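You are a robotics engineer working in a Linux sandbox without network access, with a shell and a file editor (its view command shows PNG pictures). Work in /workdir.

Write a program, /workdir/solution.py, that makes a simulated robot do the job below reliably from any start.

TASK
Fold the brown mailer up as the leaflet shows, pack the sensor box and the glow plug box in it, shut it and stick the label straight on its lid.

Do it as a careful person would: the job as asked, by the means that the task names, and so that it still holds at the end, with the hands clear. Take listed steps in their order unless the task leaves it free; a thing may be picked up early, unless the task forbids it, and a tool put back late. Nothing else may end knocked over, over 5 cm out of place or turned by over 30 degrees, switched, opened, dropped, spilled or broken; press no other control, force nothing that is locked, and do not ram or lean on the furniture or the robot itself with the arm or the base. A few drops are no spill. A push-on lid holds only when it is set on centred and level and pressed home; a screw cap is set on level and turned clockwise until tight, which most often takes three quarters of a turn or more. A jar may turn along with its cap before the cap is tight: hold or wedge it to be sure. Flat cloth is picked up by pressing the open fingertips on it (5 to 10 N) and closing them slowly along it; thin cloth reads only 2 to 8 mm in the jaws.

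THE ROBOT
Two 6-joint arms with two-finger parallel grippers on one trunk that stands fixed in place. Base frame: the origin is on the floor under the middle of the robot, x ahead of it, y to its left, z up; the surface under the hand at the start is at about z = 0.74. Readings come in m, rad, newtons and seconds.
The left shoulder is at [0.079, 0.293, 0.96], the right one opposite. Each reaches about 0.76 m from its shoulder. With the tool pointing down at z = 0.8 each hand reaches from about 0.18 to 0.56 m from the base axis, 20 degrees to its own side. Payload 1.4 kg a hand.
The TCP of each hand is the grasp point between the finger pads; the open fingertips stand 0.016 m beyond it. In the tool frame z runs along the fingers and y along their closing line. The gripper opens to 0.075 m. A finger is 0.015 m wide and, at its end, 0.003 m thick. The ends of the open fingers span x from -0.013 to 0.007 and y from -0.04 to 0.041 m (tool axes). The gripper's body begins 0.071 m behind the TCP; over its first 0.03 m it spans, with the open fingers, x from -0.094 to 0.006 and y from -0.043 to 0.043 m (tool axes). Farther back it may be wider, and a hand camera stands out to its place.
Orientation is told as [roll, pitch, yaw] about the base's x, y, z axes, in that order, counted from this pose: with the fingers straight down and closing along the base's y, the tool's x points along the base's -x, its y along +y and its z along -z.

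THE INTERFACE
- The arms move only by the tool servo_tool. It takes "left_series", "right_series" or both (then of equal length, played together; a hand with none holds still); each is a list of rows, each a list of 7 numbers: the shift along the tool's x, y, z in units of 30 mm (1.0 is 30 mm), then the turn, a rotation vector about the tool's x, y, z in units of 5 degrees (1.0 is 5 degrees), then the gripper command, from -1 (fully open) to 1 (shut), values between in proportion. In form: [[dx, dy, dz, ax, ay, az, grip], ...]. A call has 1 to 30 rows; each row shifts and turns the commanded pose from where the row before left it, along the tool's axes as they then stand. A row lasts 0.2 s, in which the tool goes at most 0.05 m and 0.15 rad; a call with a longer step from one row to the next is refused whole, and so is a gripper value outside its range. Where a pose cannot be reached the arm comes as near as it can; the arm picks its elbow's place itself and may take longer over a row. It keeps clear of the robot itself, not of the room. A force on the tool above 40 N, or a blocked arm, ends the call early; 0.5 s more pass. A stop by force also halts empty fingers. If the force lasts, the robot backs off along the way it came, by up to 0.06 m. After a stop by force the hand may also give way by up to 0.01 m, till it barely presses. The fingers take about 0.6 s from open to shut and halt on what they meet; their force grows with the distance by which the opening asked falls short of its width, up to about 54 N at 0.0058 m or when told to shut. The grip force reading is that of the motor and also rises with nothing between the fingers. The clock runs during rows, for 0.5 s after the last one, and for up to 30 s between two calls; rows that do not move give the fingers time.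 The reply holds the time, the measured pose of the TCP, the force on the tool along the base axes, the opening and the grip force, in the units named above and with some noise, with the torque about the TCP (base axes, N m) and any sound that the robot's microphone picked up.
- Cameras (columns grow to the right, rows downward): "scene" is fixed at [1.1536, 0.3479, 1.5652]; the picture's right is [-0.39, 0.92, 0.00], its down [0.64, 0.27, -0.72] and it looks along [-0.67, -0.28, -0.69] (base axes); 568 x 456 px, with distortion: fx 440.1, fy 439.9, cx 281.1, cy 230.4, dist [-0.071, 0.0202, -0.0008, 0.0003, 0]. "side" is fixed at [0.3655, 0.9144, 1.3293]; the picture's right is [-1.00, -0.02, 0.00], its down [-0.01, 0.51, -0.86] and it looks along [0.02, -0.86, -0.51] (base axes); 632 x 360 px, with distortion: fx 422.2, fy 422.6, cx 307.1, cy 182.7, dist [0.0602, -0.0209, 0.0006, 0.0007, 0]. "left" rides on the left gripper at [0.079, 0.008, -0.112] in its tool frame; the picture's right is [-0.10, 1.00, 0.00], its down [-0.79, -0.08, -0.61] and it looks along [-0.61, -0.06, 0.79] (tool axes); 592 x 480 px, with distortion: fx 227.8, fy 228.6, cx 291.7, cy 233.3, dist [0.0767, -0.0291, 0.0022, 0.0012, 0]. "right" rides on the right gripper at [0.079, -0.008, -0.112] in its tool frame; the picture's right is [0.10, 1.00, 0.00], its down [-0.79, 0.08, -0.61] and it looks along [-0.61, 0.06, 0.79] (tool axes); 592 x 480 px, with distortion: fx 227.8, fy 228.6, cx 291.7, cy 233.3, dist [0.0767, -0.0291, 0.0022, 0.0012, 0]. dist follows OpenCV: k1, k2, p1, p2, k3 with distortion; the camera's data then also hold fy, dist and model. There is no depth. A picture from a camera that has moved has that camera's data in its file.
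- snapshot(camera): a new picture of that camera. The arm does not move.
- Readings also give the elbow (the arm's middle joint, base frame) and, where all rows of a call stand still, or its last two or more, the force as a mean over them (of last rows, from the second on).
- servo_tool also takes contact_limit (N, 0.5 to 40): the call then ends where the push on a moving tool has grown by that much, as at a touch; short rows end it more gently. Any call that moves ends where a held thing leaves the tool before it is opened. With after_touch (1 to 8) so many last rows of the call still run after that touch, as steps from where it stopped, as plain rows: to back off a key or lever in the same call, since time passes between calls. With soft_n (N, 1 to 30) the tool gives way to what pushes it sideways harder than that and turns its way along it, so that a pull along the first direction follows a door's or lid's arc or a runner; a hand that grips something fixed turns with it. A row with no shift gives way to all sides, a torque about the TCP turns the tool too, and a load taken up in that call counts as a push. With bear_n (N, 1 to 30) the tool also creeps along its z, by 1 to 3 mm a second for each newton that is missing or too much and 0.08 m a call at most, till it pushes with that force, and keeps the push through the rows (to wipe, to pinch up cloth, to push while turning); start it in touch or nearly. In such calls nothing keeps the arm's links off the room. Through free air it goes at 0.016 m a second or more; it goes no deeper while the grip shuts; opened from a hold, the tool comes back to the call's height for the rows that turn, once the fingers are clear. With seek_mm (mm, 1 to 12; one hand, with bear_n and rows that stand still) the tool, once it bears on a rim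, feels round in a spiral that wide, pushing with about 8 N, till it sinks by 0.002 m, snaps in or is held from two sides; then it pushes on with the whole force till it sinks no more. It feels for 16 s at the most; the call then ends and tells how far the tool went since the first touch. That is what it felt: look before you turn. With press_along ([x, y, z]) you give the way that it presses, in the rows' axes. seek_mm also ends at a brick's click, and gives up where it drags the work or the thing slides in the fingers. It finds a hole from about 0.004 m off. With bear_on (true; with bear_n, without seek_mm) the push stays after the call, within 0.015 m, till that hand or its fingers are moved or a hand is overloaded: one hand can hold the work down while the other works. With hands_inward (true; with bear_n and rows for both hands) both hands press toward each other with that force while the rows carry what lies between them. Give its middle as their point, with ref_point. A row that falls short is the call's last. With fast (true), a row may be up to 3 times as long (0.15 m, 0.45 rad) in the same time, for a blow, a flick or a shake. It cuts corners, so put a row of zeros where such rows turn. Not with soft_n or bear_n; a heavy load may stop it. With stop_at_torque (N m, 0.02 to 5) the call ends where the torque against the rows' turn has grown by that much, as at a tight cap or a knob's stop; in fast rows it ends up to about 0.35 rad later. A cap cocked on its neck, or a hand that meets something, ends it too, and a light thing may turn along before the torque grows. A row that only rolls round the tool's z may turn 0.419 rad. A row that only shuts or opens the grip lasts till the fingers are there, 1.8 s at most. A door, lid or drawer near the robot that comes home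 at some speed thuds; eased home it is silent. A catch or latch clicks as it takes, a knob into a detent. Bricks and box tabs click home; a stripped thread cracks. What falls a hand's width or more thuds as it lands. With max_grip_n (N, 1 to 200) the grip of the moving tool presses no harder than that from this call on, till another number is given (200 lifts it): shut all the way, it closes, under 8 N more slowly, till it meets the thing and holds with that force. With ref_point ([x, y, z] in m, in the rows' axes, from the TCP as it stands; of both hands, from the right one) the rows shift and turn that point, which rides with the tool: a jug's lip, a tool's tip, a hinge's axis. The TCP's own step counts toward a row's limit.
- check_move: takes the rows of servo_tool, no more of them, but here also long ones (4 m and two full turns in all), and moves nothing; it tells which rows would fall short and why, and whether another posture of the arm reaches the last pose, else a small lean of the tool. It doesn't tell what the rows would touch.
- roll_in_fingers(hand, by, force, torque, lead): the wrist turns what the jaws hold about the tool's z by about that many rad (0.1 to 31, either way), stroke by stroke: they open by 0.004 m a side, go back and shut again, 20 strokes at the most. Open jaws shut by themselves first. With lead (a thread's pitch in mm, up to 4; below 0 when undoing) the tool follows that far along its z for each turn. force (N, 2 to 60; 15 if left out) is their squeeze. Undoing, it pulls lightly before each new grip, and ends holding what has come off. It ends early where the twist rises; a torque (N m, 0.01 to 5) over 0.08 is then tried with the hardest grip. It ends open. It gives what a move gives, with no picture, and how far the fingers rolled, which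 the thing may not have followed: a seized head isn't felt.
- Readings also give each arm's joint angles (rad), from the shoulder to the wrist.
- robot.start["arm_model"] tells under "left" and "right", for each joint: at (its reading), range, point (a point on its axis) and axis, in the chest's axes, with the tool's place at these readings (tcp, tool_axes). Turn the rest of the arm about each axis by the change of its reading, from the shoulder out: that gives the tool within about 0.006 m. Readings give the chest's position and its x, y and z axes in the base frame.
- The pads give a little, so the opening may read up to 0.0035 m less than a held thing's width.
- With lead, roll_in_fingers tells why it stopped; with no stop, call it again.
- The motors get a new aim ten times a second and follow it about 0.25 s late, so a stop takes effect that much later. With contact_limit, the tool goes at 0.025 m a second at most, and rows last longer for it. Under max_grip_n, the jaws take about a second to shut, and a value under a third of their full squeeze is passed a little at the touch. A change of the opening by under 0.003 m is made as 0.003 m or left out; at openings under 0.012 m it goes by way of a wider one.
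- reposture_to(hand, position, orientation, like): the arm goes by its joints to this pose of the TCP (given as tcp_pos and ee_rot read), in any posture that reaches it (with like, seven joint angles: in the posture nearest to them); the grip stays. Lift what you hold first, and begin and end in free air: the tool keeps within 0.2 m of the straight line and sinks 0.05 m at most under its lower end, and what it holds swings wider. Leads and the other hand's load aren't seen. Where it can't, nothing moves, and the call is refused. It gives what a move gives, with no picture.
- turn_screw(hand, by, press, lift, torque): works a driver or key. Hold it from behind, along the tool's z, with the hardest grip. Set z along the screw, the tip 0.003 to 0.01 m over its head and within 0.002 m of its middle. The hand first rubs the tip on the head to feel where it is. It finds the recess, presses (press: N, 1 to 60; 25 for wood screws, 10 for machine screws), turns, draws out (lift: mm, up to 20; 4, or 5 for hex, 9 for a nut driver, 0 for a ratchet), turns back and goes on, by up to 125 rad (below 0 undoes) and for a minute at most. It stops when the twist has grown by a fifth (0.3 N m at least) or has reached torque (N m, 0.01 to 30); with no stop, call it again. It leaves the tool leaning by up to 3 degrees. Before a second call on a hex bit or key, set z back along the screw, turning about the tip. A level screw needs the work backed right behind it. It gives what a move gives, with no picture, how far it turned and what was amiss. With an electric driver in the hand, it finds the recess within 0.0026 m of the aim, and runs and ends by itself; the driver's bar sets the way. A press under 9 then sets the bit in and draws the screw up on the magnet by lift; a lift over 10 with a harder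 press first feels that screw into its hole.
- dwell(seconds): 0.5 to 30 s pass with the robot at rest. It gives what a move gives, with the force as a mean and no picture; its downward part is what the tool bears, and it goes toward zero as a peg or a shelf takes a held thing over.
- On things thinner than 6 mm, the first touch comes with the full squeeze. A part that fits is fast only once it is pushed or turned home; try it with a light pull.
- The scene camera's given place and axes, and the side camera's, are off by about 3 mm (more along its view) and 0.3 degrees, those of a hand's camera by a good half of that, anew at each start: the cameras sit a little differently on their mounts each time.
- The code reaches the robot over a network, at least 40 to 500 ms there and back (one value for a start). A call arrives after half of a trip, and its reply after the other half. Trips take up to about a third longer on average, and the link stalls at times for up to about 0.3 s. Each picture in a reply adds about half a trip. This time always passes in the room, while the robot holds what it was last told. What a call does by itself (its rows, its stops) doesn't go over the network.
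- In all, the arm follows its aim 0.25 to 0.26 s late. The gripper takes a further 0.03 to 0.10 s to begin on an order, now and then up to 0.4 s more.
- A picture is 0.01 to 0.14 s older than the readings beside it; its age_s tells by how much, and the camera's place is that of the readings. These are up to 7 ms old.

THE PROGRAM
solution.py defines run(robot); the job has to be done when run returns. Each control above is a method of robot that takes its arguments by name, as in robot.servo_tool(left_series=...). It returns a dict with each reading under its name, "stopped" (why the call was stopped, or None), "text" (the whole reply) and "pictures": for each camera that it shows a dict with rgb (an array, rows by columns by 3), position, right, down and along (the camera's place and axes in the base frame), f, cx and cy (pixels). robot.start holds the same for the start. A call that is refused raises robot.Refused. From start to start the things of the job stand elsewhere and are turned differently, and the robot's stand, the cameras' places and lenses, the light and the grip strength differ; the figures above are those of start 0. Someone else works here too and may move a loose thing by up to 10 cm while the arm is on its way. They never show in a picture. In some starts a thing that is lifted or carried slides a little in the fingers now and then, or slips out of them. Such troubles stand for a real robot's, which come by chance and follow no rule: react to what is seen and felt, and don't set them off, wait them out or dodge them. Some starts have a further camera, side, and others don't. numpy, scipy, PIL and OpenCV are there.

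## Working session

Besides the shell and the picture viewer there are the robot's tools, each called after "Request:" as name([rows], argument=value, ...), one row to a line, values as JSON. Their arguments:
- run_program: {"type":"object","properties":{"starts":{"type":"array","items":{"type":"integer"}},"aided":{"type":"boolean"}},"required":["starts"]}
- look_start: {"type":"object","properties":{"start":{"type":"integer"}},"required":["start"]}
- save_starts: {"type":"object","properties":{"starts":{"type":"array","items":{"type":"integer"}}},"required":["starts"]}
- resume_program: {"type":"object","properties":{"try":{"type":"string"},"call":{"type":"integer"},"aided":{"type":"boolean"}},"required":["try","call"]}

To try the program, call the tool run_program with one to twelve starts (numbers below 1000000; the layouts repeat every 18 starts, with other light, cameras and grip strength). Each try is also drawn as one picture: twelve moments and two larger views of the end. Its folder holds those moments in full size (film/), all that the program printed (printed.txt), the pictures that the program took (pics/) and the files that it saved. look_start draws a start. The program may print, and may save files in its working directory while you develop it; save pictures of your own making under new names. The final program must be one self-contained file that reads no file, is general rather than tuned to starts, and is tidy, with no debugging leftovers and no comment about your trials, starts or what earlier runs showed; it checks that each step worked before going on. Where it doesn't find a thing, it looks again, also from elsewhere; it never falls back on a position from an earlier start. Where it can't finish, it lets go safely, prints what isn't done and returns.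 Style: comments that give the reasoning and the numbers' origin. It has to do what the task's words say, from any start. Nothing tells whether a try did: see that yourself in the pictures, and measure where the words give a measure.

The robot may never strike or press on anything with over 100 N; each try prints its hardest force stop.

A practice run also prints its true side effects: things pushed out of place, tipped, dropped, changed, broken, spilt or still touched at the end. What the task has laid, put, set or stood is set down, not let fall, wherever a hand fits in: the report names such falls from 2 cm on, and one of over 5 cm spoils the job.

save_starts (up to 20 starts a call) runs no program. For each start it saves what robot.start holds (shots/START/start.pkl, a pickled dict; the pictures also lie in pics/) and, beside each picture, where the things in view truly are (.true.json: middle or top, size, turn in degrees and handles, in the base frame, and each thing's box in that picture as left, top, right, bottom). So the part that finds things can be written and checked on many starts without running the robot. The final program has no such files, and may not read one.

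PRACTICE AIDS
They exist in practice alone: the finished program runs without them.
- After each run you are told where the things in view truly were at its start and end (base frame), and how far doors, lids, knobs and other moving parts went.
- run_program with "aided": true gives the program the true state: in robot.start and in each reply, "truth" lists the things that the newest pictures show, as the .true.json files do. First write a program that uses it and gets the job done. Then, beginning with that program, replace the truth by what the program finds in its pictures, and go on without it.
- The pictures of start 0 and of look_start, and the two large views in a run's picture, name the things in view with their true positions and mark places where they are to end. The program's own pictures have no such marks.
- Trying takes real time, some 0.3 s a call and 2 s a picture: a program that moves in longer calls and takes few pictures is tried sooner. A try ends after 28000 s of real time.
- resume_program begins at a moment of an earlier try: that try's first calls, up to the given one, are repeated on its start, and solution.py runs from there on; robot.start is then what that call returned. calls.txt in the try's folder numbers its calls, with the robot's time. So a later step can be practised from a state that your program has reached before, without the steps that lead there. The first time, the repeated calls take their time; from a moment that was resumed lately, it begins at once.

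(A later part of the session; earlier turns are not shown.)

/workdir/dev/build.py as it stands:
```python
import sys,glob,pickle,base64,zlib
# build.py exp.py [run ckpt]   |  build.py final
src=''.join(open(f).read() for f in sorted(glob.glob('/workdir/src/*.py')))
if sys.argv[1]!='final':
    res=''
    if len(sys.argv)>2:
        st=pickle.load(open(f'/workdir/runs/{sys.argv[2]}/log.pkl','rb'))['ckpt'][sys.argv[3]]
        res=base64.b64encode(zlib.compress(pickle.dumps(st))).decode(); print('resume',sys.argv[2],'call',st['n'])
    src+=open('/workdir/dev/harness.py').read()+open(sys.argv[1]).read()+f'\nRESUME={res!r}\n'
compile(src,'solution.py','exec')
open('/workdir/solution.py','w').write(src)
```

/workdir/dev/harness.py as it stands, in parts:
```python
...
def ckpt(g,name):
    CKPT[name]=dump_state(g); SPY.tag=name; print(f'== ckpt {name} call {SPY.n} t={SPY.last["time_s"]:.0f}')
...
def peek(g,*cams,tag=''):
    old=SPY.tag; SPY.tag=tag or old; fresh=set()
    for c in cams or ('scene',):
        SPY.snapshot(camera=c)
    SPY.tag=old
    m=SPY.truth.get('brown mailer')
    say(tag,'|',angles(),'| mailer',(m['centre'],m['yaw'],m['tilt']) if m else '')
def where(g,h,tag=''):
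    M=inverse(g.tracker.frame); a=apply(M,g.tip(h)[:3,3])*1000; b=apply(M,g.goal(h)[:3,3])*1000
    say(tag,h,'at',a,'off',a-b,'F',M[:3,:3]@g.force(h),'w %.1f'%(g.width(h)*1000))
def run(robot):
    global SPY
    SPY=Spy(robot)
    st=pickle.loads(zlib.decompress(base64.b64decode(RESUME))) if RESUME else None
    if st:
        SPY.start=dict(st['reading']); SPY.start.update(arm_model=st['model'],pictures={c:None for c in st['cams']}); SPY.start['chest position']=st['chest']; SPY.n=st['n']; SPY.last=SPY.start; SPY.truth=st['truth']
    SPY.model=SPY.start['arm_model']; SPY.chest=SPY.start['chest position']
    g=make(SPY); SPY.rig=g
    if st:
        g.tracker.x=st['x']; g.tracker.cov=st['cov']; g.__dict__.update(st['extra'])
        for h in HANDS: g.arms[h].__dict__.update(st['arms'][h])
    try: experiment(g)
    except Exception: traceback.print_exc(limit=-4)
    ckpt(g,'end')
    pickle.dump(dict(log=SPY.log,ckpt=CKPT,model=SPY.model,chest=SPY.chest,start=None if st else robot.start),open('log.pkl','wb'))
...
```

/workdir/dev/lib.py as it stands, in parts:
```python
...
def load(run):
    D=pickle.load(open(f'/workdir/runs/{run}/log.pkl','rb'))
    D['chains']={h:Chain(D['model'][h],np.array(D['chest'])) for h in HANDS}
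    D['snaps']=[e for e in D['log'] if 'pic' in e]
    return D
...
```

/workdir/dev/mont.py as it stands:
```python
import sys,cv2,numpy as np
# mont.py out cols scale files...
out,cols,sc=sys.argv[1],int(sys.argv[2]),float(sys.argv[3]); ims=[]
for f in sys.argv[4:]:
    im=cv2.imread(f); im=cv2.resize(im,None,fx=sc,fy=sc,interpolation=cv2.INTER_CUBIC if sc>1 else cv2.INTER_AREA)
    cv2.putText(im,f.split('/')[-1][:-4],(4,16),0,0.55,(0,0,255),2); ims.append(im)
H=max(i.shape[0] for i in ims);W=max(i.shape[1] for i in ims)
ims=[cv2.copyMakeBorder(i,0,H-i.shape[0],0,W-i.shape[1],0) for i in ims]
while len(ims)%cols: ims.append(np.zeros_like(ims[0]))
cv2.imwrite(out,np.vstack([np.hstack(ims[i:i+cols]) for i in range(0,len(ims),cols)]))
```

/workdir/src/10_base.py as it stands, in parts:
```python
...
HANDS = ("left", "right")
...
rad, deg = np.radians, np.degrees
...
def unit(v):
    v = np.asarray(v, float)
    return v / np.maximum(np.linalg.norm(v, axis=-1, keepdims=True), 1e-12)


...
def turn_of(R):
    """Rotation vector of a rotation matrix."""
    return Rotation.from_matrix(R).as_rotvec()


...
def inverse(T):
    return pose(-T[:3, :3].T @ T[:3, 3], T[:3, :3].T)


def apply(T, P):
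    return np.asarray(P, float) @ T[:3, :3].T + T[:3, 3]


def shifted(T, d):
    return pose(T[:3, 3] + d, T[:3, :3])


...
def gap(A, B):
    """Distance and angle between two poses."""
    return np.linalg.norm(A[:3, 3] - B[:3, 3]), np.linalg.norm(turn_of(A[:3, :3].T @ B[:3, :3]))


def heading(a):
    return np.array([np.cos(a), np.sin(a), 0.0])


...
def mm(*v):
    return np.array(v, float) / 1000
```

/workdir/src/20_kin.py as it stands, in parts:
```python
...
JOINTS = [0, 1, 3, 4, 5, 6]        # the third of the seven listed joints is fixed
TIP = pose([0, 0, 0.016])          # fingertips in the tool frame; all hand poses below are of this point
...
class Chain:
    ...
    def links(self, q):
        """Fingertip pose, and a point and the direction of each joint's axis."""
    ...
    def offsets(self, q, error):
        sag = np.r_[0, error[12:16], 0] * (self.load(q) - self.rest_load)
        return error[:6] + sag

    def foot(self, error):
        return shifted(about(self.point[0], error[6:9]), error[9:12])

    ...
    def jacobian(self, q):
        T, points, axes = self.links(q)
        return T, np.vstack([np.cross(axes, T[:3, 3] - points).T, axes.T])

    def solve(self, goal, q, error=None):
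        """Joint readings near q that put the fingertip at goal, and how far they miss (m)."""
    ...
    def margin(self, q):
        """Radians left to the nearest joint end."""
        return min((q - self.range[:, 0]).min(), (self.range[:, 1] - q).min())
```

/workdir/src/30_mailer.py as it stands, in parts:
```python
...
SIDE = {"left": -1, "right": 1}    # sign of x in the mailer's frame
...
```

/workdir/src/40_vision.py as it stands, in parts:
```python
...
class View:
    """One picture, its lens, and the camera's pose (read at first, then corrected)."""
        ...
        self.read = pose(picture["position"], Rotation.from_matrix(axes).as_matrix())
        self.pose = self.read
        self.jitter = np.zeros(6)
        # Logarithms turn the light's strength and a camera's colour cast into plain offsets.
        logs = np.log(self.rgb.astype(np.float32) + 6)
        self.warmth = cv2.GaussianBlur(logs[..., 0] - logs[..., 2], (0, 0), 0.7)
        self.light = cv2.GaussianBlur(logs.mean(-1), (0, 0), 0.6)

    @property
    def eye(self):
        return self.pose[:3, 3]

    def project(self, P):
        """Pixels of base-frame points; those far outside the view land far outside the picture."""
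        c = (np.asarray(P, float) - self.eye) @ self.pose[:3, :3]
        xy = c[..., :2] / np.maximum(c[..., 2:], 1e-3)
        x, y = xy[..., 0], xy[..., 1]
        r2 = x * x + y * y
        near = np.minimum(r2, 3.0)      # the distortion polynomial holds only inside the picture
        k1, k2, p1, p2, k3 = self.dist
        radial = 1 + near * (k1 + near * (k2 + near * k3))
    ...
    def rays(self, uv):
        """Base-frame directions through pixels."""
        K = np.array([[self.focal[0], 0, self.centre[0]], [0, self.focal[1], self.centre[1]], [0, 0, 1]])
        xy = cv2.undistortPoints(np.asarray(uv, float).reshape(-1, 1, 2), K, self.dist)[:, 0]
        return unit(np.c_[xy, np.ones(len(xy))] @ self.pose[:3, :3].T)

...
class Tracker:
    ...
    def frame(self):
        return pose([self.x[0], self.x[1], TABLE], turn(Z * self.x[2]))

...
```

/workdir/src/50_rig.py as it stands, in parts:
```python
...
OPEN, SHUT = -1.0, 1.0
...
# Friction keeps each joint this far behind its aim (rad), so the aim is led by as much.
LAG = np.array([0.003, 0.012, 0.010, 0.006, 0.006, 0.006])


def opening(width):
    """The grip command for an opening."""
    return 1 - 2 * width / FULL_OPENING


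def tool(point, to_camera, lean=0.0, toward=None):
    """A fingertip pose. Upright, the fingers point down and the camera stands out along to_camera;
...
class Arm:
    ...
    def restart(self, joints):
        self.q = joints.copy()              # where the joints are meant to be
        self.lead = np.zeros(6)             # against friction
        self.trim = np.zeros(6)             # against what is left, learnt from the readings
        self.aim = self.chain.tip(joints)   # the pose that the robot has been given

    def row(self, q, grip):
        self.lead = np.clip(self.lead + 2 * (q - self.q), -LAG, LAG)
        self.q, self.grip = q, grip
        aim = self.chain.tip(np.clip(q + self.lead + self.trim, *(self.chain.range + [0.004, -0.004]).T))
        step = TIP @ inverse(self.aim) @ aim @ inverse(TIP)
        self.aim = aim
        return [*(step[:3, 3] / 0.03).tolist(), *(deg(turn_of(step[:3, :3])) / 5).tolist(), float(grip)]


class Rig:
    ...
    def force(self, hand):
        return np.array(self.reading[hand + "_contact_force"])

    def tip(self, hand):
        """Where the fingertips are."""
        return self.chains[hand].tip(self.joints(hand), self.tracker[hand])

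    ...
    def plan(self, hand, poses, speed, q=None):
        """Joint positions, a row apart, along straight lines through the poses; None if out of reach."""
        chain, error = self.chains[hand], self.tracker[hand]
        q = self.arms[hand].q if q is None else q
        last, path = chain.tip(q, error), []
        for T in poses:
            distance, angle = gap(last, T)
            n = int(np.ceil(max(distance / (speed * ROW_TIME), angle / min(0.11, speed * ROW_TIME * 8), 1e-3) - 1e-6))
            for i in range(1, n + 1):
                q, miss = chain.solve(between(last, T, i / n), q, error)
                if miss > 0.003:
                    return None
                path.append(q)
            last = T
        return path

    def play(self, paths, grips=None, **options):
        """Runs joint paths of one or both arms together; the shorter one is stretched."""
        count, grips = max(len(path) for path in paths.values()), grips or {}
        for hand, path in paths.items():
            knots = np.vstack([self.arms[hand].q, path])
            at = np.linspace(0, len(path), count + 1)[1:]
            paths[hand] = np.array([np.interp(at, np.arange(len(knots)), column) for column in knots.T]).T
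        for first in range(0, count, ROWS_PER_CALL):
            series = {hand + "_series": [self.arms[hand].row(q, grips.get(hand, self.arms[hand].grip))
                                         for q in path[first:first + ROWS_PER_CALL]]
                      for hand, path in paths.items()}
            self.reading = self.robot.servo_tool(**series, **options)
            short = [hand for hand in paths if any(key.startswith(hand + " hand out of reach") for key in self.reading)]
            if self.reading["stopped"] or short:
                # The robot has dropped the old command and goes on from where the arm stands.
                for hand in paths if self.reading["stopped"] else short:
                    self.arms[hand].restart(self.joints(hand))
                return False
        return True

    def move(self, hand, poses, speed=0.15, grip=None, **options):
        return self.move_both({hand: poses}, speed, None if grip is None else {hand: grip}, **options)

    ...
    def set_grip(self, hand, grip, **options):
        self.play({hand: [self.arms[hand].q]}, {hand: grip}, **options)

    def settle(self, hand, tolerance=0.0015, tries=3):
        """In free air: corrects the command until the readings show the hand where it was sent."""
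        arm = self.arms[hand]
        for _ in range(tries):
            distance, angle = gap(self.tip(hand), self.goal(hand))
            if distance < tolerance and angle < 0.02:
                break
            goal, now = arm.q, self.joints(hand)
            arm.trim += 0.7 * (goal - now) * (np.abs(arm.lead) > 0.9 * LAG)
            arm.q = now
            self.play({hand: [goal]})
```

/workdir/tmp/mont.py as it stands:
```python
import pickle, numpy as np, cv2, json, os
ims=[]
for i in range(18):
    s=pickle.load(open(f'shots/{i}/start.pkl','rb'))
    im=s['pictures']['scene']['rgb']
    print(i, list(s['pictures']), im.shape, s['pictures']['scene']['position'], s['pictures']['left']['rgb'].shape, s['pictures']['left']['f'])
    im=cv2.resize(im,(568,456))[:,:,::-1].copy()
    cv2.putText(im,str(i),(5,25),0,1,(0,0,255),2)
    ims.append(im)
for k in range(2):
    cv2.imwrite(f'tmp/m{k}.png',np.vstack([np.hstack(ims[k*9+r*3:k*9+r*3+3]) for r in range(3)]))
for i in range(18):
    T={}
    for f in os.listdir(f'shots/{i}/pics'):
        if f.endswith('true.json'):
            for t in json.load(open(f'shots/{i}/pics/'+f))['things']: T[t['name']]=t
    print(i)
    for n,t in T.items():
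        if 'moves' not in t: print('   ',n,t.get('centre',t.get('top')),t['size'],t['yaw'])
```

View /workdir/tmp/a.png

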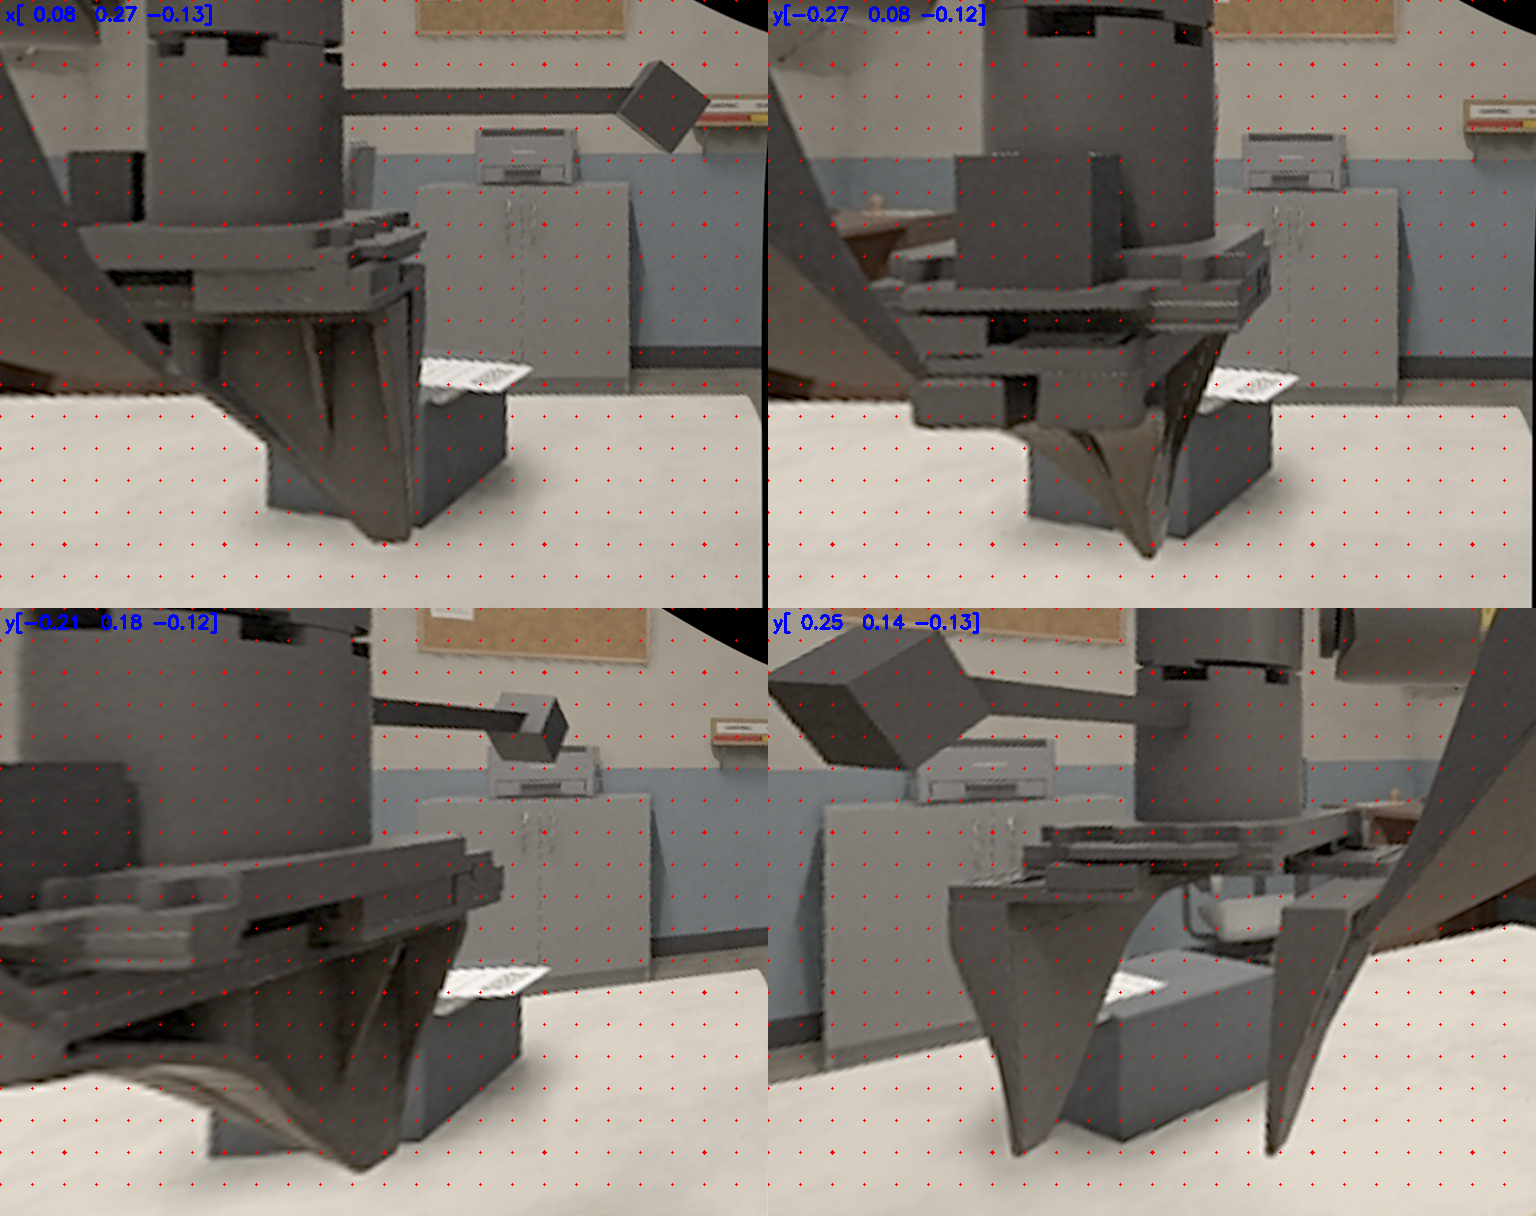

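```bash
cd /workdir; cat > tmp/t3.py <<'E'
import sys; sys.path.insert(0,'dev')
from lib import *
D=load('005_start5'); h='left'; K=D['chains'][h]; A=[];B=[]
for e in D['log']:
    if e['name']!='servo_tool': continue
    r=e['r']; q=np.array(r[h+'_joint angles'])[JOINTS]; T,J=K.jacobian(q)
    F=np.array(r[h+'_contact_force']); Mo=np.array(r[h+'_ft_torque'])+np.cross(-0.016*T[:3,2],F)
    tau=J.T@np.r_[F,Mo]; err=q-(e['qd'][h]+e['lead'][h]+e['trim'][h])
    A.append(err);B.append(tau)
    if e['n']>42 and e['n']%2: print(e['n'],err*1000,tau*10)
A=np.array(A);B=np.array(B)
for j in range(6):
    p=np.polyfit(A[:,j],B[:,j],1); print(j,p,(B[:,j]-np.polyval(p,A[:,j])).std().round(3),B[:,j].std().round(3))
E
python3 tmp/t3.py
```

```text
43 [ -7.34 -12.55   6.32   9.75   1.25   1.01] [-0.21  3.7  13.43  9.72  0.42  0.16]
45 [ -3.89 -10.83  -1.91   8.37   3.26  -2.63] [-1.15 -4.05  0.72  2.64  0.61  0.16]
47 [ -4.26 -34.14  -7.5   38.38   3.26  -1.73] [  2.24 -20.05   0.97  11.9   -1.12   0.46]
49 [ -3.62 -58.31 -14.59  69.74   3.27  -2.83] [ -1.34 -36.85 -11.83  10.43   1.34  -0.48]
51 [-2.41 16.49  6.34 -7.24 -0.8  -0.99] [0.23 1.35 1.08 0.02 0.29 0.15]
53 [ 6.37 -5.15 -5.69  5.4  10.23  4.4 ] [-0.74 -4.61 -2.78 -0.95  0.19  0.16]
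55 [  6.92 -33.48  -4.16  -1.53   7.43   5.19] [ -0.46 -22.36  -8.52  -3.68  -0.93   0.26]
57 [  3.47 -51.11  -5.54 -32.24   1.62   3.97] [  0.16 -31.59  -3.11  -2.73  -1.76   0.39]
59 [  2.02 -61.8   -5.57 -78.    -4.18   3.75] [  1.09 -46.6  -10.03  -8.85  -3.17   0.51]
0 [14.43  0.  ] 0.237 0.244
1 [63.09  0.08] 0.603 1.485
2 [58.46  0.15] 0.587 0.78
3 [11.41  0.15] 0.484 0.572
4 [-3.8  -0.04] 0.116 0.118
5 [-1.52  0.02] 0.053 0.053
```

```bash
cd /workdir; python3 - <<'E'
s=open('src/50_rig.py').read()
s=s.replace('''LAG = np.array([0.003, 0.012, 0.010, 0.006, 0.006, 0.006])
''','''LAG = np.array([0.003, 0.012, 0.010, 0.006, 0.006, 0.006])
# N m per rad between a joint and its aim, from pressing on the table and reading the force.
STIFFNESS = np.array([80.0, 80.0, 80.0, 10.0, 10.0, 10.0])
''')
s=s.replace('''        self.lead = np.zeros(6)             # against friction
''','''        self.push = np.zeros(3)             # the force that the fingertips are meant to put on the work
        self.lead = np.zeros(6)             # against friction
''')
s=s.replace('''    def row(self, q, grip):
        self.lead = np.clip(self.lead + 2 * (q - self.q), -LAG, LAG)
        self.q, self.grip = q, grip
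        aim = self.chain.tip(np.clip(q + self.lead + self.trim, *(self.chain.range + [0.004, -0.004]).T))
''','''    def row(self, knot, grip):
        """The row that leads to a knot of a path: six joint positions and a force."""
        q, self.push = knot[:6], knot[6:]
        self.lead = np.clip(self.lead + 2 * (q - self.q), -LAG, LAG)
        self.q, self.grip = q, grip
        wind_up = self.chain.jacobian(q)[1][:3].T @ self.push / STIFFNESS
        aim = self.chain.tip(np.clip(q + self.lead + self.trim + wind_up, *(self.chain.range + [0.004, -0.004]).T))
''')
s=s.replace('''        """Joint positions, a row apart, along straight lines through the poses; None if out of reach."""
        chain, error = self.chains[hand], self.tracker[hand]
        q = self.arms[hand].q if q is None else q
        last, path = chain.tip(q, error), []
        for T in poses:
            distance, angle = gap(last, T)
''','''        """Knots, a row apart, along straight lines through the poses; None if out of reach.

        A pose may come as (pose, force): the fingertips then push with that force there.
        """
        chain, error = self.chains[hand], self.tracker[hand]
        q, pushed = (self.arms[hand].q, self.arms[hand].push) if q is None else (q, np.zeros(3))
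        last, path = chain.tip(q, error), []
        for T in poses:
            T, push = T if isinstance(T, tuple) else (T, np.zeros(3))
            distance, angle = gap(last, T)
            distance = max(distance, np.linalg.norm(push - pushed) / 700)   # the arm gives about 700 N/m
''')
s=s.replace('''                path.append(q)
            last = T
''','''                path.append(np.r_[q, pushed + (push - pushed) * i / n])
            last, pushed = T, push
''')
s=s.replace("knots = np.vstack([self.arms[hand].q, path])","knots = np.vstack([self.arms[hand].knot, path])")
s=s.replace('''[self.arms[hand].row(q, grips.get(hand, self.arms[hand].grip))
                                         for q in path''','''[self.arms[hand].row(knot, grips.get(hand, self.arms[hand].grip))
                                         for knot in path''')
s=s.replace("self.play({hand: [self.arms[hand].q]}, {hand: grip}","self.play({hand: [self.arms[hand].knot]}, {hand: grip}")
s=s.replace("self.play({hand: [goal]})","self.play({hand: [np.r_[goal, arm.push]]})")
s=s.replace('''    def row(self, knot''','''    @property
    def knot(self):
        return np.r_[self.q, self.push]

    def row(self, knot''')
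open('src/50_rig.py','w').write(s)
E
cat > dev/e3.py <<'E'
def experiment(g):
    M=g.tracker.frame
    def W(x,y,z,cam,lean=0,to=None): return M@tool(mm(x,y,z),heading(rad(cam)),lean,None if to is None else heading(rad(to)))
    def F(*f): return M[:3,:3]@np.array(f,float)
    g.move('right',[W(55,30,40,0,25)],grip=opening(0.04)); g.move('right',[W(55,30,3,0,25),(W(55,30,3,0,25),F(0,0,-10))],speed=0.06); where(g,'right')
    x=-40; o=(180,10,-90)
    g.move('left',[W(x,-135,40,*o)],grip=SHUT); g.move('left',[W(x,-135,0,*o),(W(x,-135,0,*o),F(0,0,-2))],speed=0.05); where(g,'left')
    g.move('left',[(W(x,-123.5,0,*o),F(0,1,-2)),(W(x,-123.5,0,*o),F(0,4,-1.5))],speed=0.03); where(g,'left'); peek(g,'left','scene')
    ckpt(g,'edge')
    def arc(a,r=69.5,f=3):
        a=rad(a); return (W(x,-54-r*np.cos(a),r*np.sin(a),*o),F(0,f*np.cos(a),-f*np.sin(a)*0.5))
    for a0,a1 in((0,15),(15,30),(30,50)):
        g.move('left',[arc(a) for a in np.linspace(a0,a1,5)[1:]],speed=0.03); where(g,'left'); peek(g,'left','scene')
    g.move('left',[W(x,-90,45,*o),W(x,-62,45,*o)],speed=0.03); where(g,'left'); peek(g,'left','scene')
    ckpt(g,'up')
    g.move('left',[W(x,-125,45,*o)],speed=0.05); where(g,'left'); peek(g,'left','scene')
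    g.robot.dwell(seconds=10); peek(g,'scene')
E
python3 dev/build.py dev/e3.py 005_start5 cal; sed -i 's/for h in HANDS: g.arms\[h\].__dict__.update/for h in HANDS: g.arms[h].__dict__.update/' dev/harness.py; sed -n '26,30p' runs/005_start5/calls.txt | cut -c1-150
```

```text
resume 005_start5 call 27
26 46.4 s snapshot
27 49.8 s servo_tool
28 52.4 s servo_tool
29 55.4 s servo_tool
30 55.7 s snapshot
```

Request:
resume_program(try="005_start5", call=27, aided=true)

```text
start 5: the program ran to its end; ended at 87 s after 24 calls; force stops 0; side effects: po mailer is still touched; picture: runs/006_start5/film.png
truly, at the start (base frame, m): brown mailer middle [0.344, 0.004, 0.741], turned -88.0 degrees; sensor box middle [0.43, 0.476, 0.75], turned -87.0 degrees; brown mailer inside top [0.348, 0.004, 0.743], turned -88.0 degrees; glow plug box middle [0.455, 0.292, 0.749], turned 173.0 degrees; label middle [0.396, -0.409, 0.815], turned -106.0 degrees; brown mailer left inner wall middle [0.337, 0.204, 0.741], turned to 0.0 degrees (shut 90.0, open 0.0); brown mailer left wall top middle [0.338, 0.168, 0.741], turned to 0.0 degrees (shut 90.0, open 0.0); brown mailer front wall middle [0.257, 0.001, 0.741], turned to 0.0 degrees (shut 90.0, open 0.0); brown mailer right front ear middle [0.261, -0.113, 0.741], turned to -0.0 degrees (shut 90.0, open 0.0); brown mailer left outer wall middle [0.34, 0.131, 0.741], turned to -0.0 degrees (shut 90.0, open 0.0); brown mailer right outer wall middle [0.348, -0.123, 0.741], turned to -0.0 degrees (shut 90.0, open 0.0); brown mailer left front ear middle [0.254, 0.115, 0.741], turned to -0.0 degrees (shut 90.0, open 0.0); brown mailer left back ear middle [0.426, 0.12, 0.741], turned to 0.0 degrees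 (shut 90.0, open 0.0); brown mailer right wall top middle [0.349, -0.16, 0.741], turned to 0.0 degrees (shut 90.0, open 0.0); brown mailer right inner wall middle [0.35, -0.196, 0.741], turned to 0.0 degrees (shut 90.0, open 0.0); brown mailer back wall middle [0.431, 0.007, 0.741], turned to -0.0 degrees (shut 90.0, open 0.0)
truly, at the end (base frame, m): brown mailer middle [0.344, 0.004, 0.741], turned -88.0 degrees; sensor box middle [0.43, 0.476, 0.75], turned -87.0 degrees; brown mailer inside top [0.348, 0.004, 0.743], turned -88.0 degrees; glow plug box middle [0.455, 0.292, 0.749], turned 173.0 degrees; label middle [0.396, -0.409, 0.815], turned -106.0 degrees; brown mailer right outer wall middle [0.348, -0.123, 0.741], turned to 0.0 degrees (shut 90.0, open 0.0); brown mailer right back ear middle [0.433, -0.107, 0.741], turned to 0.0 degrees (shut 90.0, open 0.0); brown mailer front wall middle [0.257, 0.001, 0.742], turned to -0.0 degrees (shut 90.0, open 0.0); brown mailer back wall middle [0.431, 0.007, 0.741], turned to 0.0 degrees (shut 90.0, open 0.0); brown mailer left front ear middle [0.254, 0.115, 0.742], turned to -0.0 degrees (shut 90.0, open 0.0); brown mailer right wall top middle [0.349, -0.16, 0.742], turned to -0.0 degrees (shut 90.0, open 0.0); brown mailer right front ear middle [0.261, -0.113, 0.741], turned to 0.0 degrees (shut 90.0, open 0.0); brown mailer right inner wall middle [0.35, -0.196, 0.742], turned to -0.0 degrees (shut 90.0, open 0.0); brown mailer right lid wing middle [0.52, -0.097, 0.741], turned to 0.0 degrees (shut 90.0, open 0.0); brown mailer lid middle [0.517, 0.009, 0.741], turned to -0.0 degrees (shut 90.0, open 0.0); brown mailer left outer wall middle [0.34, 0.131, 0.742], turned to -0.0 degrees (shut 90.0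, open 0.0)
truly, parts that move: brown mailer left inner wall turns from 90 (shut) to 0 (open) degrees: 0 at the start, 0 to 0 on the way, 0 at the end; brown mailer left wall top turns from 90 (shut) to 0 (open) degrees: 0 at the start, 0 to 0 on the way, 0 at the end; brown mailer front wall turns from 90 (shut) to 0 (open) degrees: 0 at the start, 0 to 0 on the way, -0 at the end; brown mailer right front ear turns from 90 (shut) to 0 (open) degrees: -0 at the start, -0 to -0 on the way, 0 at the end; brown mailer left outer wall turns from 90 (shut) to 0 (open) degrees: -0 at the start, -0 to -0 on the way, -0 at the end; brown mailer right outer wall turns from 90 (shut) to 0 (open) degrees: -0 at the start, -0 to -0 on the way, 0 at the end; brown mailer left front ear turns from 90 (shut) to 0 (open) degrees: -0 at the start, -0 to -0 on the way, -0 at the end; brown mailer left back ear turns from 90 (shut) to 0 (open) degrees: 0 at the start, 0 to 0 on the way, -0 at the end
[29 t=56]  right at [57.7 25.5  3.3] off [ 2.8 -4.5  0.3] F [ 1.1 -1.9 13.1] w 40.2
   [30] !!  left hand out of reach, approached as far as the arm can: row 15 (row 15: the arm would meet the robot's body; short by 0.005 m and 0.017 rad)
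   [31] !!  left hand out of reach, approached as far as the arm can: row 1 (row 1: the arm would meet the robot's body; short by 0.015 m and 0.017 rad)
[31 t=60]  left at [ -45.1 -134.    45.2] off [0. 0. 0.] F [-1.8 -0.3  1.7] w 0.0
   [32] !!  left hand out of reach, approached as far as the arm can: row 1 (row 1: the arm would meet the robot's body; short by 0.011 m and 0.017 rad)
[32 t=61]  left at [ -45.1 -134.    45.2] off [0. 0. 0.] F [-1.9 -0.3  0.4] w 0.0
[34 t=61]  |  | mailer ([0.344, 0.004, 0.741], -88.0, 0)
== ckpt edge call 34 t=61
   [35] !!  left hand out of reach, approached as far as the arm can: row 1 (row 1: the arm would meet the robot's body; short by 0.01 m and 0.017 rad)
[35 t=63]  left at [ -45.1 -134.    45.2] off [0. 0. 0.] F [-2.2  0.3  0.8] w 0.0
[37 t=63]  |  | mailer ([0.344, 0.004, 0.741], -88.0, 0)
[38 t=67]  left at [ -31.1 -102.6   34.8] off [ 8.9 11.6  0.1] F [-1.   0.8 -1. ] w 0.0
[40 t=67]  |  | mailer ([0.344, 0.004, 0.741], -88.0, 0)
[41 t=70]  left at [-32.4 -89.2  50.6] off [ 7.6  9.4 -2.7] F [-0.5 -0.3 -1.9] w 0.0
[43 t=70]  |  | mailer ([0.344, 0.004, 0.741], -88.0, 0)
   [44] !!  left hand out of reach, approached as far as the arm can: row 3 (row 3: the arm would meet the other arm; short by 0.005 m and 0.0 rad)
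[44 t=72]  left at [-32.9 -88.8  40.9] off [0. 0. 0.] F [-1.6 -1.4  0.3] w 0.0
[46 t=72]  |  | mailer ([0.344, 0.004, 0.741], -88.0, 0)
== ckpt up call 46 t=72
[47 t=74]  left at [ -40.9 -124.8   42.3] off [-0.9  0.2 -2.7] F [ 1.9  2.1 -0.8] w 0.0
[49 t=74]  |  | mailer ([0.344, 0.004, 0.741], -88.0, 0)
[51 t=86]  |  | mailer ([0.344, 0.004, 0.741], -88.0, 0)
== ckpt end call 51 t=86
```

```bash
cd /workdir; python3 dev/mont.py tmp/a.png 2 1.3 $(ls runs/006_start5/pics/*scene.png | sed -n '2p;6p')
```

```text
(no output)
```

View /workdir/tmp/a.png

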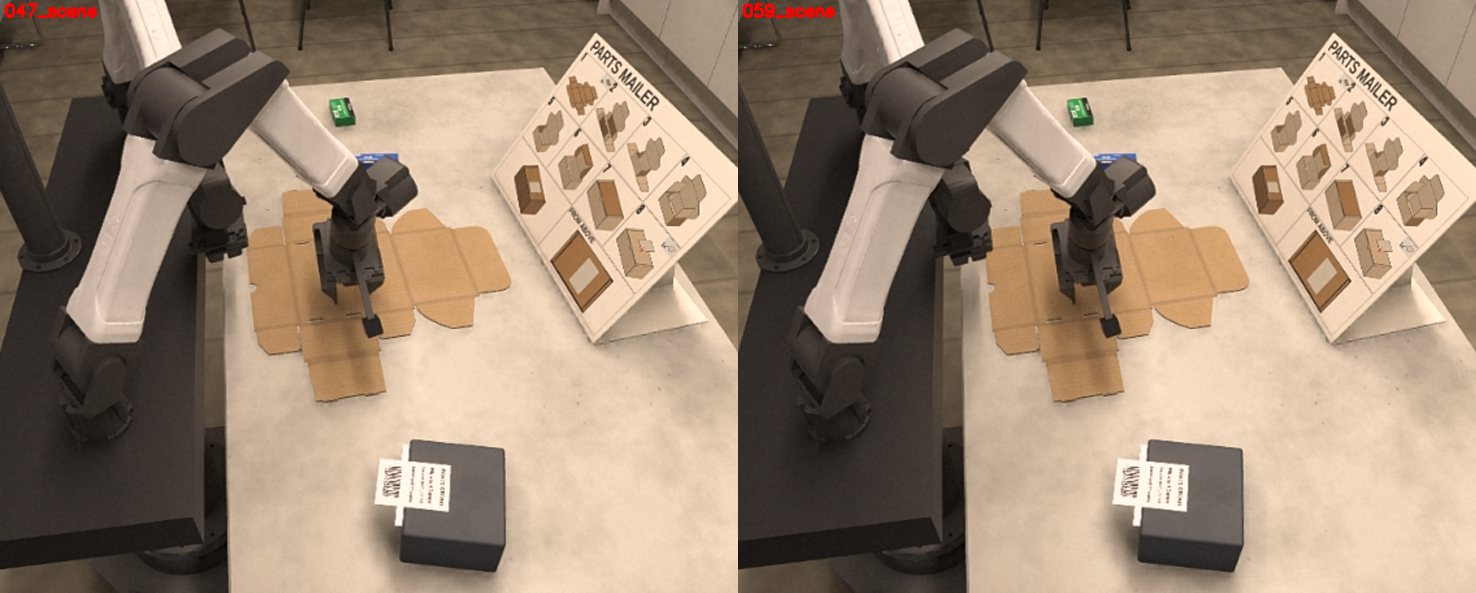

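```bash
cd /workdir; cat > dev/e4.py <<'E'
import re
def experiment(g):
    rng=np.random.default_rng(0); out=[]
    def rows(h,poses):
        a=g.arms[h].aim; R=[]
        for T in poses:
            st=TIP@inverse(a)@T@inverse(TIP); a=T
            R.append([*(st[:3,3]/0.03).tolist(),*(deg(turn_of(st[:3,:3]))/5).tolist(),1.0])
        return R
    def rnd(h,p):
        s=-SIDE[h]
        return tool(p,heading(s*rad(rng.uniform(30,240))),rng.uniform(0,50),heading(s*rad(rng.uniform(0,200))))
    def feas(h,ps):
        q=g.arms[h].q; Q=[]
        for T in ps:
            q,m=g.chains[h].solve(T,q)
            if m>1e-3 or g.chains[h].margin(q)<0.03: return None
            Q.append(q)
        return Q
    n=0
    while n<330:
        if n<230:
            c=np.array([rng.uniform(0.36,0.45),rng.uniform(-0.05,0.05),0.8]); P={}
            for h in HANDS:
                s=-SIDE[h]; T=rnd(h,c+rng.uniform(-0.04,0.04,3)); P[h]=[shifted(T,Y*s*d) for d in np.linspace(0.135,-0.01,30)]
        else:
            h=HANDS[n%2]; T=rnd(h,[0.34,rng.uniform(-0.1,0.45)*-SIDE[h],rng.uniform(0.74,0.85)]); P={h:[shifted(T,-X*d) for d in np.linspace(0,0.2,30)]}
        Q={h:feas(h,P[h]) for h in P}
        if any(v is None for v in Q.values()): continue
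        r=g.robot.check_move(**{h+'_series':rows(h,P[h]) for h in P}); n+=1
        out.append((Q,r['text']))
    pickle.dump(out,open('probe.pkl','wb'))
    for o in out[:3]+out[-2:]: print(o[1][:400])
E
python3 dev/build.py dev/e4.py 005_start5 cal
cat > tmp/t4.py <<'E'
import sys; sys.path.insert(0,'dev')
from lib import *
def V(i,c='scene'):
    s=pickle.load(open(f'shots/{i}/start.pkl','rb')); return View(c,s['pictures'][c],None)
def tri(*obs):
    A=np.zeros((3,3));b=np.zeros(3)
    for v,uv in obs:
        d=v.rays([uv])[0]; M=np.eye(3)-np.outer(d,d); A+=M;b+=M@v.eye
    return np.linalg.solve(A,b)
np.set_printoptions(precision=3)
print(tri((V(9),(90,176)),(V(6),(188,1268-912)),(V(8),(1368-1136,1267-912)),(V(2),(1321-1136,374))))
print(tri((V(9),(92,194)),(V(8),(1368-1136,1281-912)),(V(2),(1322-1136,392))))
print(tri((V(8),(1211-1136,1290-912)),(V(2),(1167-1136,413))))
E
python3 tmp/t4.py
```

```text
resume 005_start5 call 27
[ 0.181 -0.413  0.922]
[ 0.138 -0.433  0.803]
[-0.129 -0.398  0.831]
```

Request:
resume_program(try="005_start5", call=27)

```text
start 5: the program ran to its end; ended at 158 s after 330 calls; force stops 0; side effects: none; picture: runs/007_start5/film.png
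truly, at the start (base frame, m): brown mailer middle [0.344, 0.004, 0.741], turned -88.0 degrees; sensor box middle [0.43, 0.476, 0.75], turned -87.0 degrees; brown mailer inside top [0.348, 0.004, 0.743], turned -88.0 degrees; glow plug box middle [0.455, 0.292, 0.749], turned 173.0 degrees; label middle [0.396, -0.409, 0.815], turned -106.0 degrees; brown mailer left inner wall middle [0.337, 0.204, 0.741], turned to 0.0 degrees (shut 90.0, open 0.0); brown mailer left wall top middle [0.338, 0.168, 0.741], turned to 0.0 degrees (shut 90.0, open 0.0); brown mailer front wall middle [0.257, 0.001, 0.741], turned to 0.0 degrees (shut 90.0, open 0.0); brown mailer right front ear middle [0.261, -0.113, 0.741], turned to -0.0 degrees (shut 90.0, open 0.0); brown mailer left outer wall middle [0.34, 0.131, 0.741], turned to -0.0 degrees (shut 90.0, open 0.0); brown mailer right outer wall middle [0.348, -0.123, 0.741], turned to -0.0 degrees (shut 90.0, open 0.0); brown mailer left front ear middle [0.254, 0.115, 0.741], turned to -0.0 degrees (shut 90.0, open 0.0); brown mailer left back ear middle [0.426, 0.12, 0.741], turned to 0.0 degrees (shut 90.0, open 0.0); brown mailer right wall top middle [0.349, -0.16, 0.741], turned to 0.0 degrees (shut 90.0, open 0.0); brown mailer right inner wall middle [0.35, -0.196, 0.741], turned to 0.0 degrees (shut 90.0, open 0.0); brown mailer back wall middle [0.431, 0.007, 0.741], turned to -0.0 degrees (shut 90.0, open 0.0)
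truly, at the end (base frame, m): brown mailer middle [0.344, 0.004, 0.741], turned -88.0 degrees; sensor box middle [0.43, 0.476, 0.75], turned -87.0 degrees; brown mailer inside top [0.348, 0.004, 0.743], turned -88.0 degrees; glow plug box middle [0.455, 0.292, 0.749], turned 173.0 degrees; label middle [0.396, -0.409, 0.815], turned -106.0 degrees; label feeder middle [0.438, -0.42, 0.777], turned -106.0 degrees; brown mailer left inner wall middle [0.337, 0.204, 0.741], turned to 0.0 degrees (shut 90.0, open 0.0); brown mailer right inner wall middle [0.35, -0.196, 0.741], turned to 0.0 degrees (shut 90.0, open 0.0); brown mailer left wall top middle [0.338, 0.168, 0.741], turned to 0.0 degrees (shut 90.0, open 0.0); brown mailer right wall top middle [0.349, -0.16, 0.741], turned to 0.0 degrees (shut 90.0, open 0.0); brown mailer left outer wall middle [0.34, 0.131, 0.741], turned to -0.0 degrees (shut 90.0, open 0.0); brown mailer right outer wall middle [0.348, -0.123, 0.741], turned to -0.0 degrees (shut 90.0, open 0.0); brown mailer left front ear middle [0.254, 0.115, 0.741], turned to -0.0 degrees (shut 90.0, open 0.0); brown mailer right front ear middle [0.261, -0.113, 0.741], turned to -0.0 degrees (shut 90.0, open 0.0); brown mailer left back ear middle [0.426, 0.12, 0.741], turned to 0.0 degrees (shut 90.0, open 0.0); brown mailer right back ear middle [0.433, -0.107, 0.741], turned to 0.0 degrees (shut 90.0, open 0.0)
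truly, parts that move: brown mailer left inner wall turns from 90 (shut) to 0 (open) degrees: 0 at the start, 0 to 0 on the way, 0 at the end; brown mailer left wall top turns from 90 (shut) to 0 (open) degrees: 0 at the start, 0 to 0 on the way, 0 at the end; brown mailer front wall turns from 90 (shut) to 0 (open) degrees: 0 at the start, 0 to 0 on the way, 0 at the end; brown mailer right front ear turns from 90 (shut) to 0 (open) degrees: -0 at the start, -0 to -0 on the way, -0 at the end; brown mailer left outer wall turns from 90 (shut) to 0 (open) degrees: -0 at the start, -0 to -0 on the way, -0 at the end; brown mailer right outer wall turns from 90 (shut) to 0 (open) degrees: -0 at the start, -0 to -0 on the way, -0 at the end; brown mailer left front ear turns from 90 (shut) to 0 (open) degrees: -0 at the start, -0 to -0 on the way, -0 at the end; brown mailer left back ear turns from 90 (shut) to 0 (open) degrees: 0 at the start, 0 to 0 on the way, 0 at the end
left hand would fall short: row 23 (row 23: the arm would meet the other arm; short by 0.004 m and 0.0 rad; another posture of the arm reaches the last pose)
left hand would fall short: row 13 (row 13: the arm would meet the other arm; short by 0.004 m and 0.0 rad; another posture of the arm reaches the last pose)
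every row is in reach
left hand would fall short: row 25, 26, 27, 28, 29, 30 (row 25: the arm would meet the robot's body; short by 0.007 m and 0.0 rad; no clear posture reaches the last pose from here)
right hand would fall short: row 24, 25, 26, 27, 28, 29, 30 (row 24: the arm would meet the robot's body; short by 0.004 m and 0.0 rad; no clear posture reaches the last pose from here)
== ckpt end call 357 t=50
```

```bash
cd /workdir; cat > src/25_shape.py <<'E'


# ------------------------------------------------------------------ the robot's shape

def _hand_balls():
    """Balls (x, y, z, radius in mm, from the fingertips) that fill a hand with its fingers shut.

    The outline was measured in pictures that one hand took of the other.
    """
    balls = [(2, 0, -5, 5), (-1, 0, -17, 9), (-1, 0, -33, 12), (-20, 0, -33, 10), (-38, 0, -50, 11)]
    balls += [(x, y, -55, 13) for x in (-1, -20) for y in (-7, 7)]                       # fingers
    balls += [(x, y, -83, 17) for x in (-80, -55, -28, -3) for y in (-31, -10, 10, 31)]  # slide plate
    balls += [(x, y, -66, 10) for x in (-86, -65) for y in (-14, 14)] + [(-82, 0, -110, 17)]
    balls += [(-44, 0, z, 31) for z in (-120, -145, -170)]                               # wrist
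    balls += [(x, 0, -137, 7) for x in (0, 20, 40, 60)] + [(86, 0, -136, 19)]            # camera on its stalk
    return np.array(balls, float) / 1000


HAND_BALLS = _hand_balls()
BEAM = np.array([[-0.14, -0.41, 0.85], [0.14, 0.41, 0.90]])     # the trunk's cross beam, two corners


def arm_balls(chain, q, error=None, width=0.0):
    """Centres and radii of balls that fill an arm from the elbow on."""
    if error is not None:
        q = q + chain.offsets(q, error)
    T, points, axes = chain.links(q)
    hand = HAND_BALLS.copy()
    if width:
        fingers = hand[:9]
        hand = np.vstack([fingers + [0, width / 2, 0, 0], fingers - [0, width / 2, 0, 0], hand[9:]])
    hub = points[4] + axes[4] * ((apply(T, [-0.044, 0, 0]) - points[4]) @ axes[4])
    out = unit(points[4] - hub)
    arm = [(p, 0.034) for p in np.linspace(points[2], points[3], 9)]
    arm += [(hub + out * d, 0.033) for d in (0, 0.03, 0.055)] + [((hub + points[3]) / 2, 0.033)]
    centres = np.vstack([apply(T, hand[:, :3]), [p for p, _ in arm]])
    if error is not None:
        centres = apply(chain.foot(error), centres)
    return centres, np.r_[hand[:, 3], [r for _, r in arm]]


def apart(a, b):
    """The gap between two sets of balls."""
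    return (np.linalg.norm(a[0][:, None] - b[0], axis=2) - a[1][:, None] - b[1]).min()


def off_box(balls, corners, frame=None):
    """The gap between a set of balls and a box, given by two corners in a frame."""
    centres = balls[0] if frame is None else apply(inverse(frame), balls[0])
    outside = np.maximum(corners[0] - centres, centres - corners[1])
    return (np.linalg.norm(np.maximum(outside, 0), axis=1) + np.minimum(outside.max(1), 0) - balls[1]).min()
E
cat > tmp/t5.py <<'E'
import sys; sys.path.insert(0,'dev')
from lib import *
import re
D=load('005_start5'); K=D['chains']; out=pickle.load(open('runs/007_start5/probe.pkl','rb'))
arm=[];body=[];free=[];BB=[]
for Q,t in out:
    m=[(int(a),b) for a,b in re.findall(r'\(row (\d+): the arm would meet the (other arm|robot)',t)]
    if len(Q)==2:
        d=lambda k:apart(*[arm_balls(K[h],Q[h][k]) for h in HANDS])
        if not m: free.append(min(d(k) for k in range(0,30,2)))
        else:
            k,w=min(m)
            if w=='other arm' and k>2: arm.append((d(k-2),d(k-1),d(min(k,29))))
    elif m and min(m)[0]>2:
        h=list(Q)[0]; k=min(m)[0]; BB.append([arm_balls(K[h],Q[h][j]) for j in (k-2,k-1)])
pc=[0,5,25,50,75,95,100]
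arm=np.array(arm)*1000; print(len(arm),np.percentile(arm[:,0],pc),np.percentile(arm[:,1],pc)); print(len(free),np.percentile(np.array(free)*1000,pc))
best=[]
for x in np.arange(0.12,0.19,0.005):
  for z0 in np.arange(0.78,0.88,0.01):
    for z1 in np.arange(0.88,0.95,0.01):
        B=np.array([[-.14,-.41,z0],[x,.41,z1]]); d=np.array([(off_box(a,B)+off_box(b,B))/2 for a,b in BB]); best.append((d.std(),x,z0,z1,np.percentile(d*1000,pc)))
best.sort(key=lambda b:b[0]); print(len(BB))
for b in best[:6]: print(np.array(b[:4])*1000,b[4])
E
python3 tmp/t5.py
```

```text
65 [-36.04 -26.98 -19.29 -10.86   4.69  15.05  22.92] [-41.75 -31.33 -23.37 -15.61  -3.19   6.88  13.17]
165 [-66.26 -58.65 -49.65 -29.46 -16.3    8.05  60.9 ]
99
[ 10.65 175.   780.   880.  ] [-34.85 -28.38 -21.81 -17.98 -15.08   3.    31.85]
[ 10.66 170.   780.   880.  ] [-30.7  -24.91 -18.17 -14.71 -10.57   5.48  36.22]
[ 10.69 175.   790.   880.  ] [-34.85 -28.38 -21.81 -17.98 -14.59   3.    31.85]
[ 10.7 170.  790.  880. ] [-30.7  -24.91 -18.17 -14.71 -10.     5.48  36.22]
[ 10.71 180.   780.   880.  ] [-37.35 -29.88 -25.76 -22.02 -18.73  -0.01  27.6 ]
[ 10.76 180.   790.   880.  ] [-37.35 -29.88 -25.76 -22.02 -17.89  -0.01  27.6 ]
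```

```bash
cd /workdir; cat > tmp/t5.py <<'E'
import sys; sys.path.insert(0,'dev')
from lib import *
import re
D=load('005_start5'); K=D['chains']; out=pickle.load(open('runs/007_start5/probe.pkl','rb'))
B=np.array([[-.14,-.41,0.85],[0.14,.41,0.9]]); rows=[]
for Q,t in out:
    m=[(int(a),b) for a,b in re.findall(r'\(row (\d+): the arm would meet the (other arm|robot)',t)]
    if len(Q)==1 and m and min(m)[0]>2:
        h=list(Q)[0]; k=min(m)[0]; q=(Q[h][k-2]+Q[h][k-1])/2; c,r=arm_balls(K[h],q)
        parts=dict(f=slice(0,9),pl=slice(9,30),wr=slice(30,33),cam=slice(33,38),fore=slice(38,47),j5=slice(47,51))
        rows.append([off_box((c[s],r[s]),B)*1000 for s in parts.values()]+list(K[h].tip(q)[:3,3]*1000)+list(c[37]*1000))
rows=np.array(rows); print(list(parts)); print(np.percentile(rows[:,:6],[0,5,25,50],axis=0))
print(rows[np.argsort(rows[:,:6].min(1))][::4].round().astype(int))
import collections
print(collections.Counter(re.sub(r'[\d.,]+ ?','',t)[:150] for Q,t in out if len(Q)==2).most_common(5))
E
python3 tmp/t5.py
```

```text
['f', 'pl', 'wr', 'cam', 'fore', 'j5']
[[-12.86 -40.01  -4.62 -35.31  54.62  -3.59]
 [  1.44 -21.48   7.07 -29.49  77.12  24.6 ]
 [ 19.31   1.7   31.65   1.3  106.78  54.82]
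 [ 40.81  12.61  44.17  23.45 124.08  71.05]]
[[  12  -40   -5   43  114   43  212   -9  842  170   81  969]
 [  55   19   31  -34   87   34  219 -145  764  125  -84  879]
 [  38   12   45  -27  107   54  185  -54  763   97  -14  892]
 [  19  -23   15   70  143   71  199  -54  820  251   16  955]
 [  35  -21   21   82  133   67  212  -39  801  288   28  926]
 [  19  -18   19   75  145   75  199  -52  820  266 -125  946]
 [  32  -14   24   71  134   69  192  -76  799  245    6  927]
 [  18    2   38   -9  140   70  185 -338  815   74 -405  910]
 [  15   -6   40   30  151   88  164  145  829  189  287  900]
 [  91   29   -2   57   64   -4  288   87  796  241   17  933]
 [  10   -1   31    1  143   73  178 -376  817   56 -392  920]
 [  19    2   43   10  134   76  171  -55  795  126 -131  929]
 [  24    4   36   15  122   62  192  -94  811   88  -99  934]
 [  63    5   23   67  113   44  247   32  804  242   98  951]
 [  32   21   61    6  100   75  164  -19  778  116  -62  925]
 [  23    7   44   80  164   95  157  442  826  127  531  956]
 [  95   78  111    9  127  113  254   59  784  168  165  868]
 [  10   18   56   58  179  111  164 -129  848  144 -224  977]
 [  22   13   61   49  164  101  164 -378  814  139 -446  958]
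 [  45   13   41   14  111   56  199  172  769  173  256  904]
 [ 113   78   79   16  103   75  274   73  742  174   -5  841]
 [  94   29   23   85   55   20  274 -109  756  290 -222  869]
 [  45   41   86   22  119  113  164  -43  785  166   23  932]
 [  47   25   69   42  145  102  150 -308  760  200 -278  910]
 [  68   60   98   41  183  125  226  315  833  129  337  960]]
[('every row is in reach', 165), ('left hand would fall short: row (row : the arm would meet the other arm; short by m and rad; another posture of the arm reaches the last pose)', 48), ('right hand would fall short: row (row : the arm would meet the other arm; short by m and rad; another posture of the arm reaches the last pose)', 17)]
```

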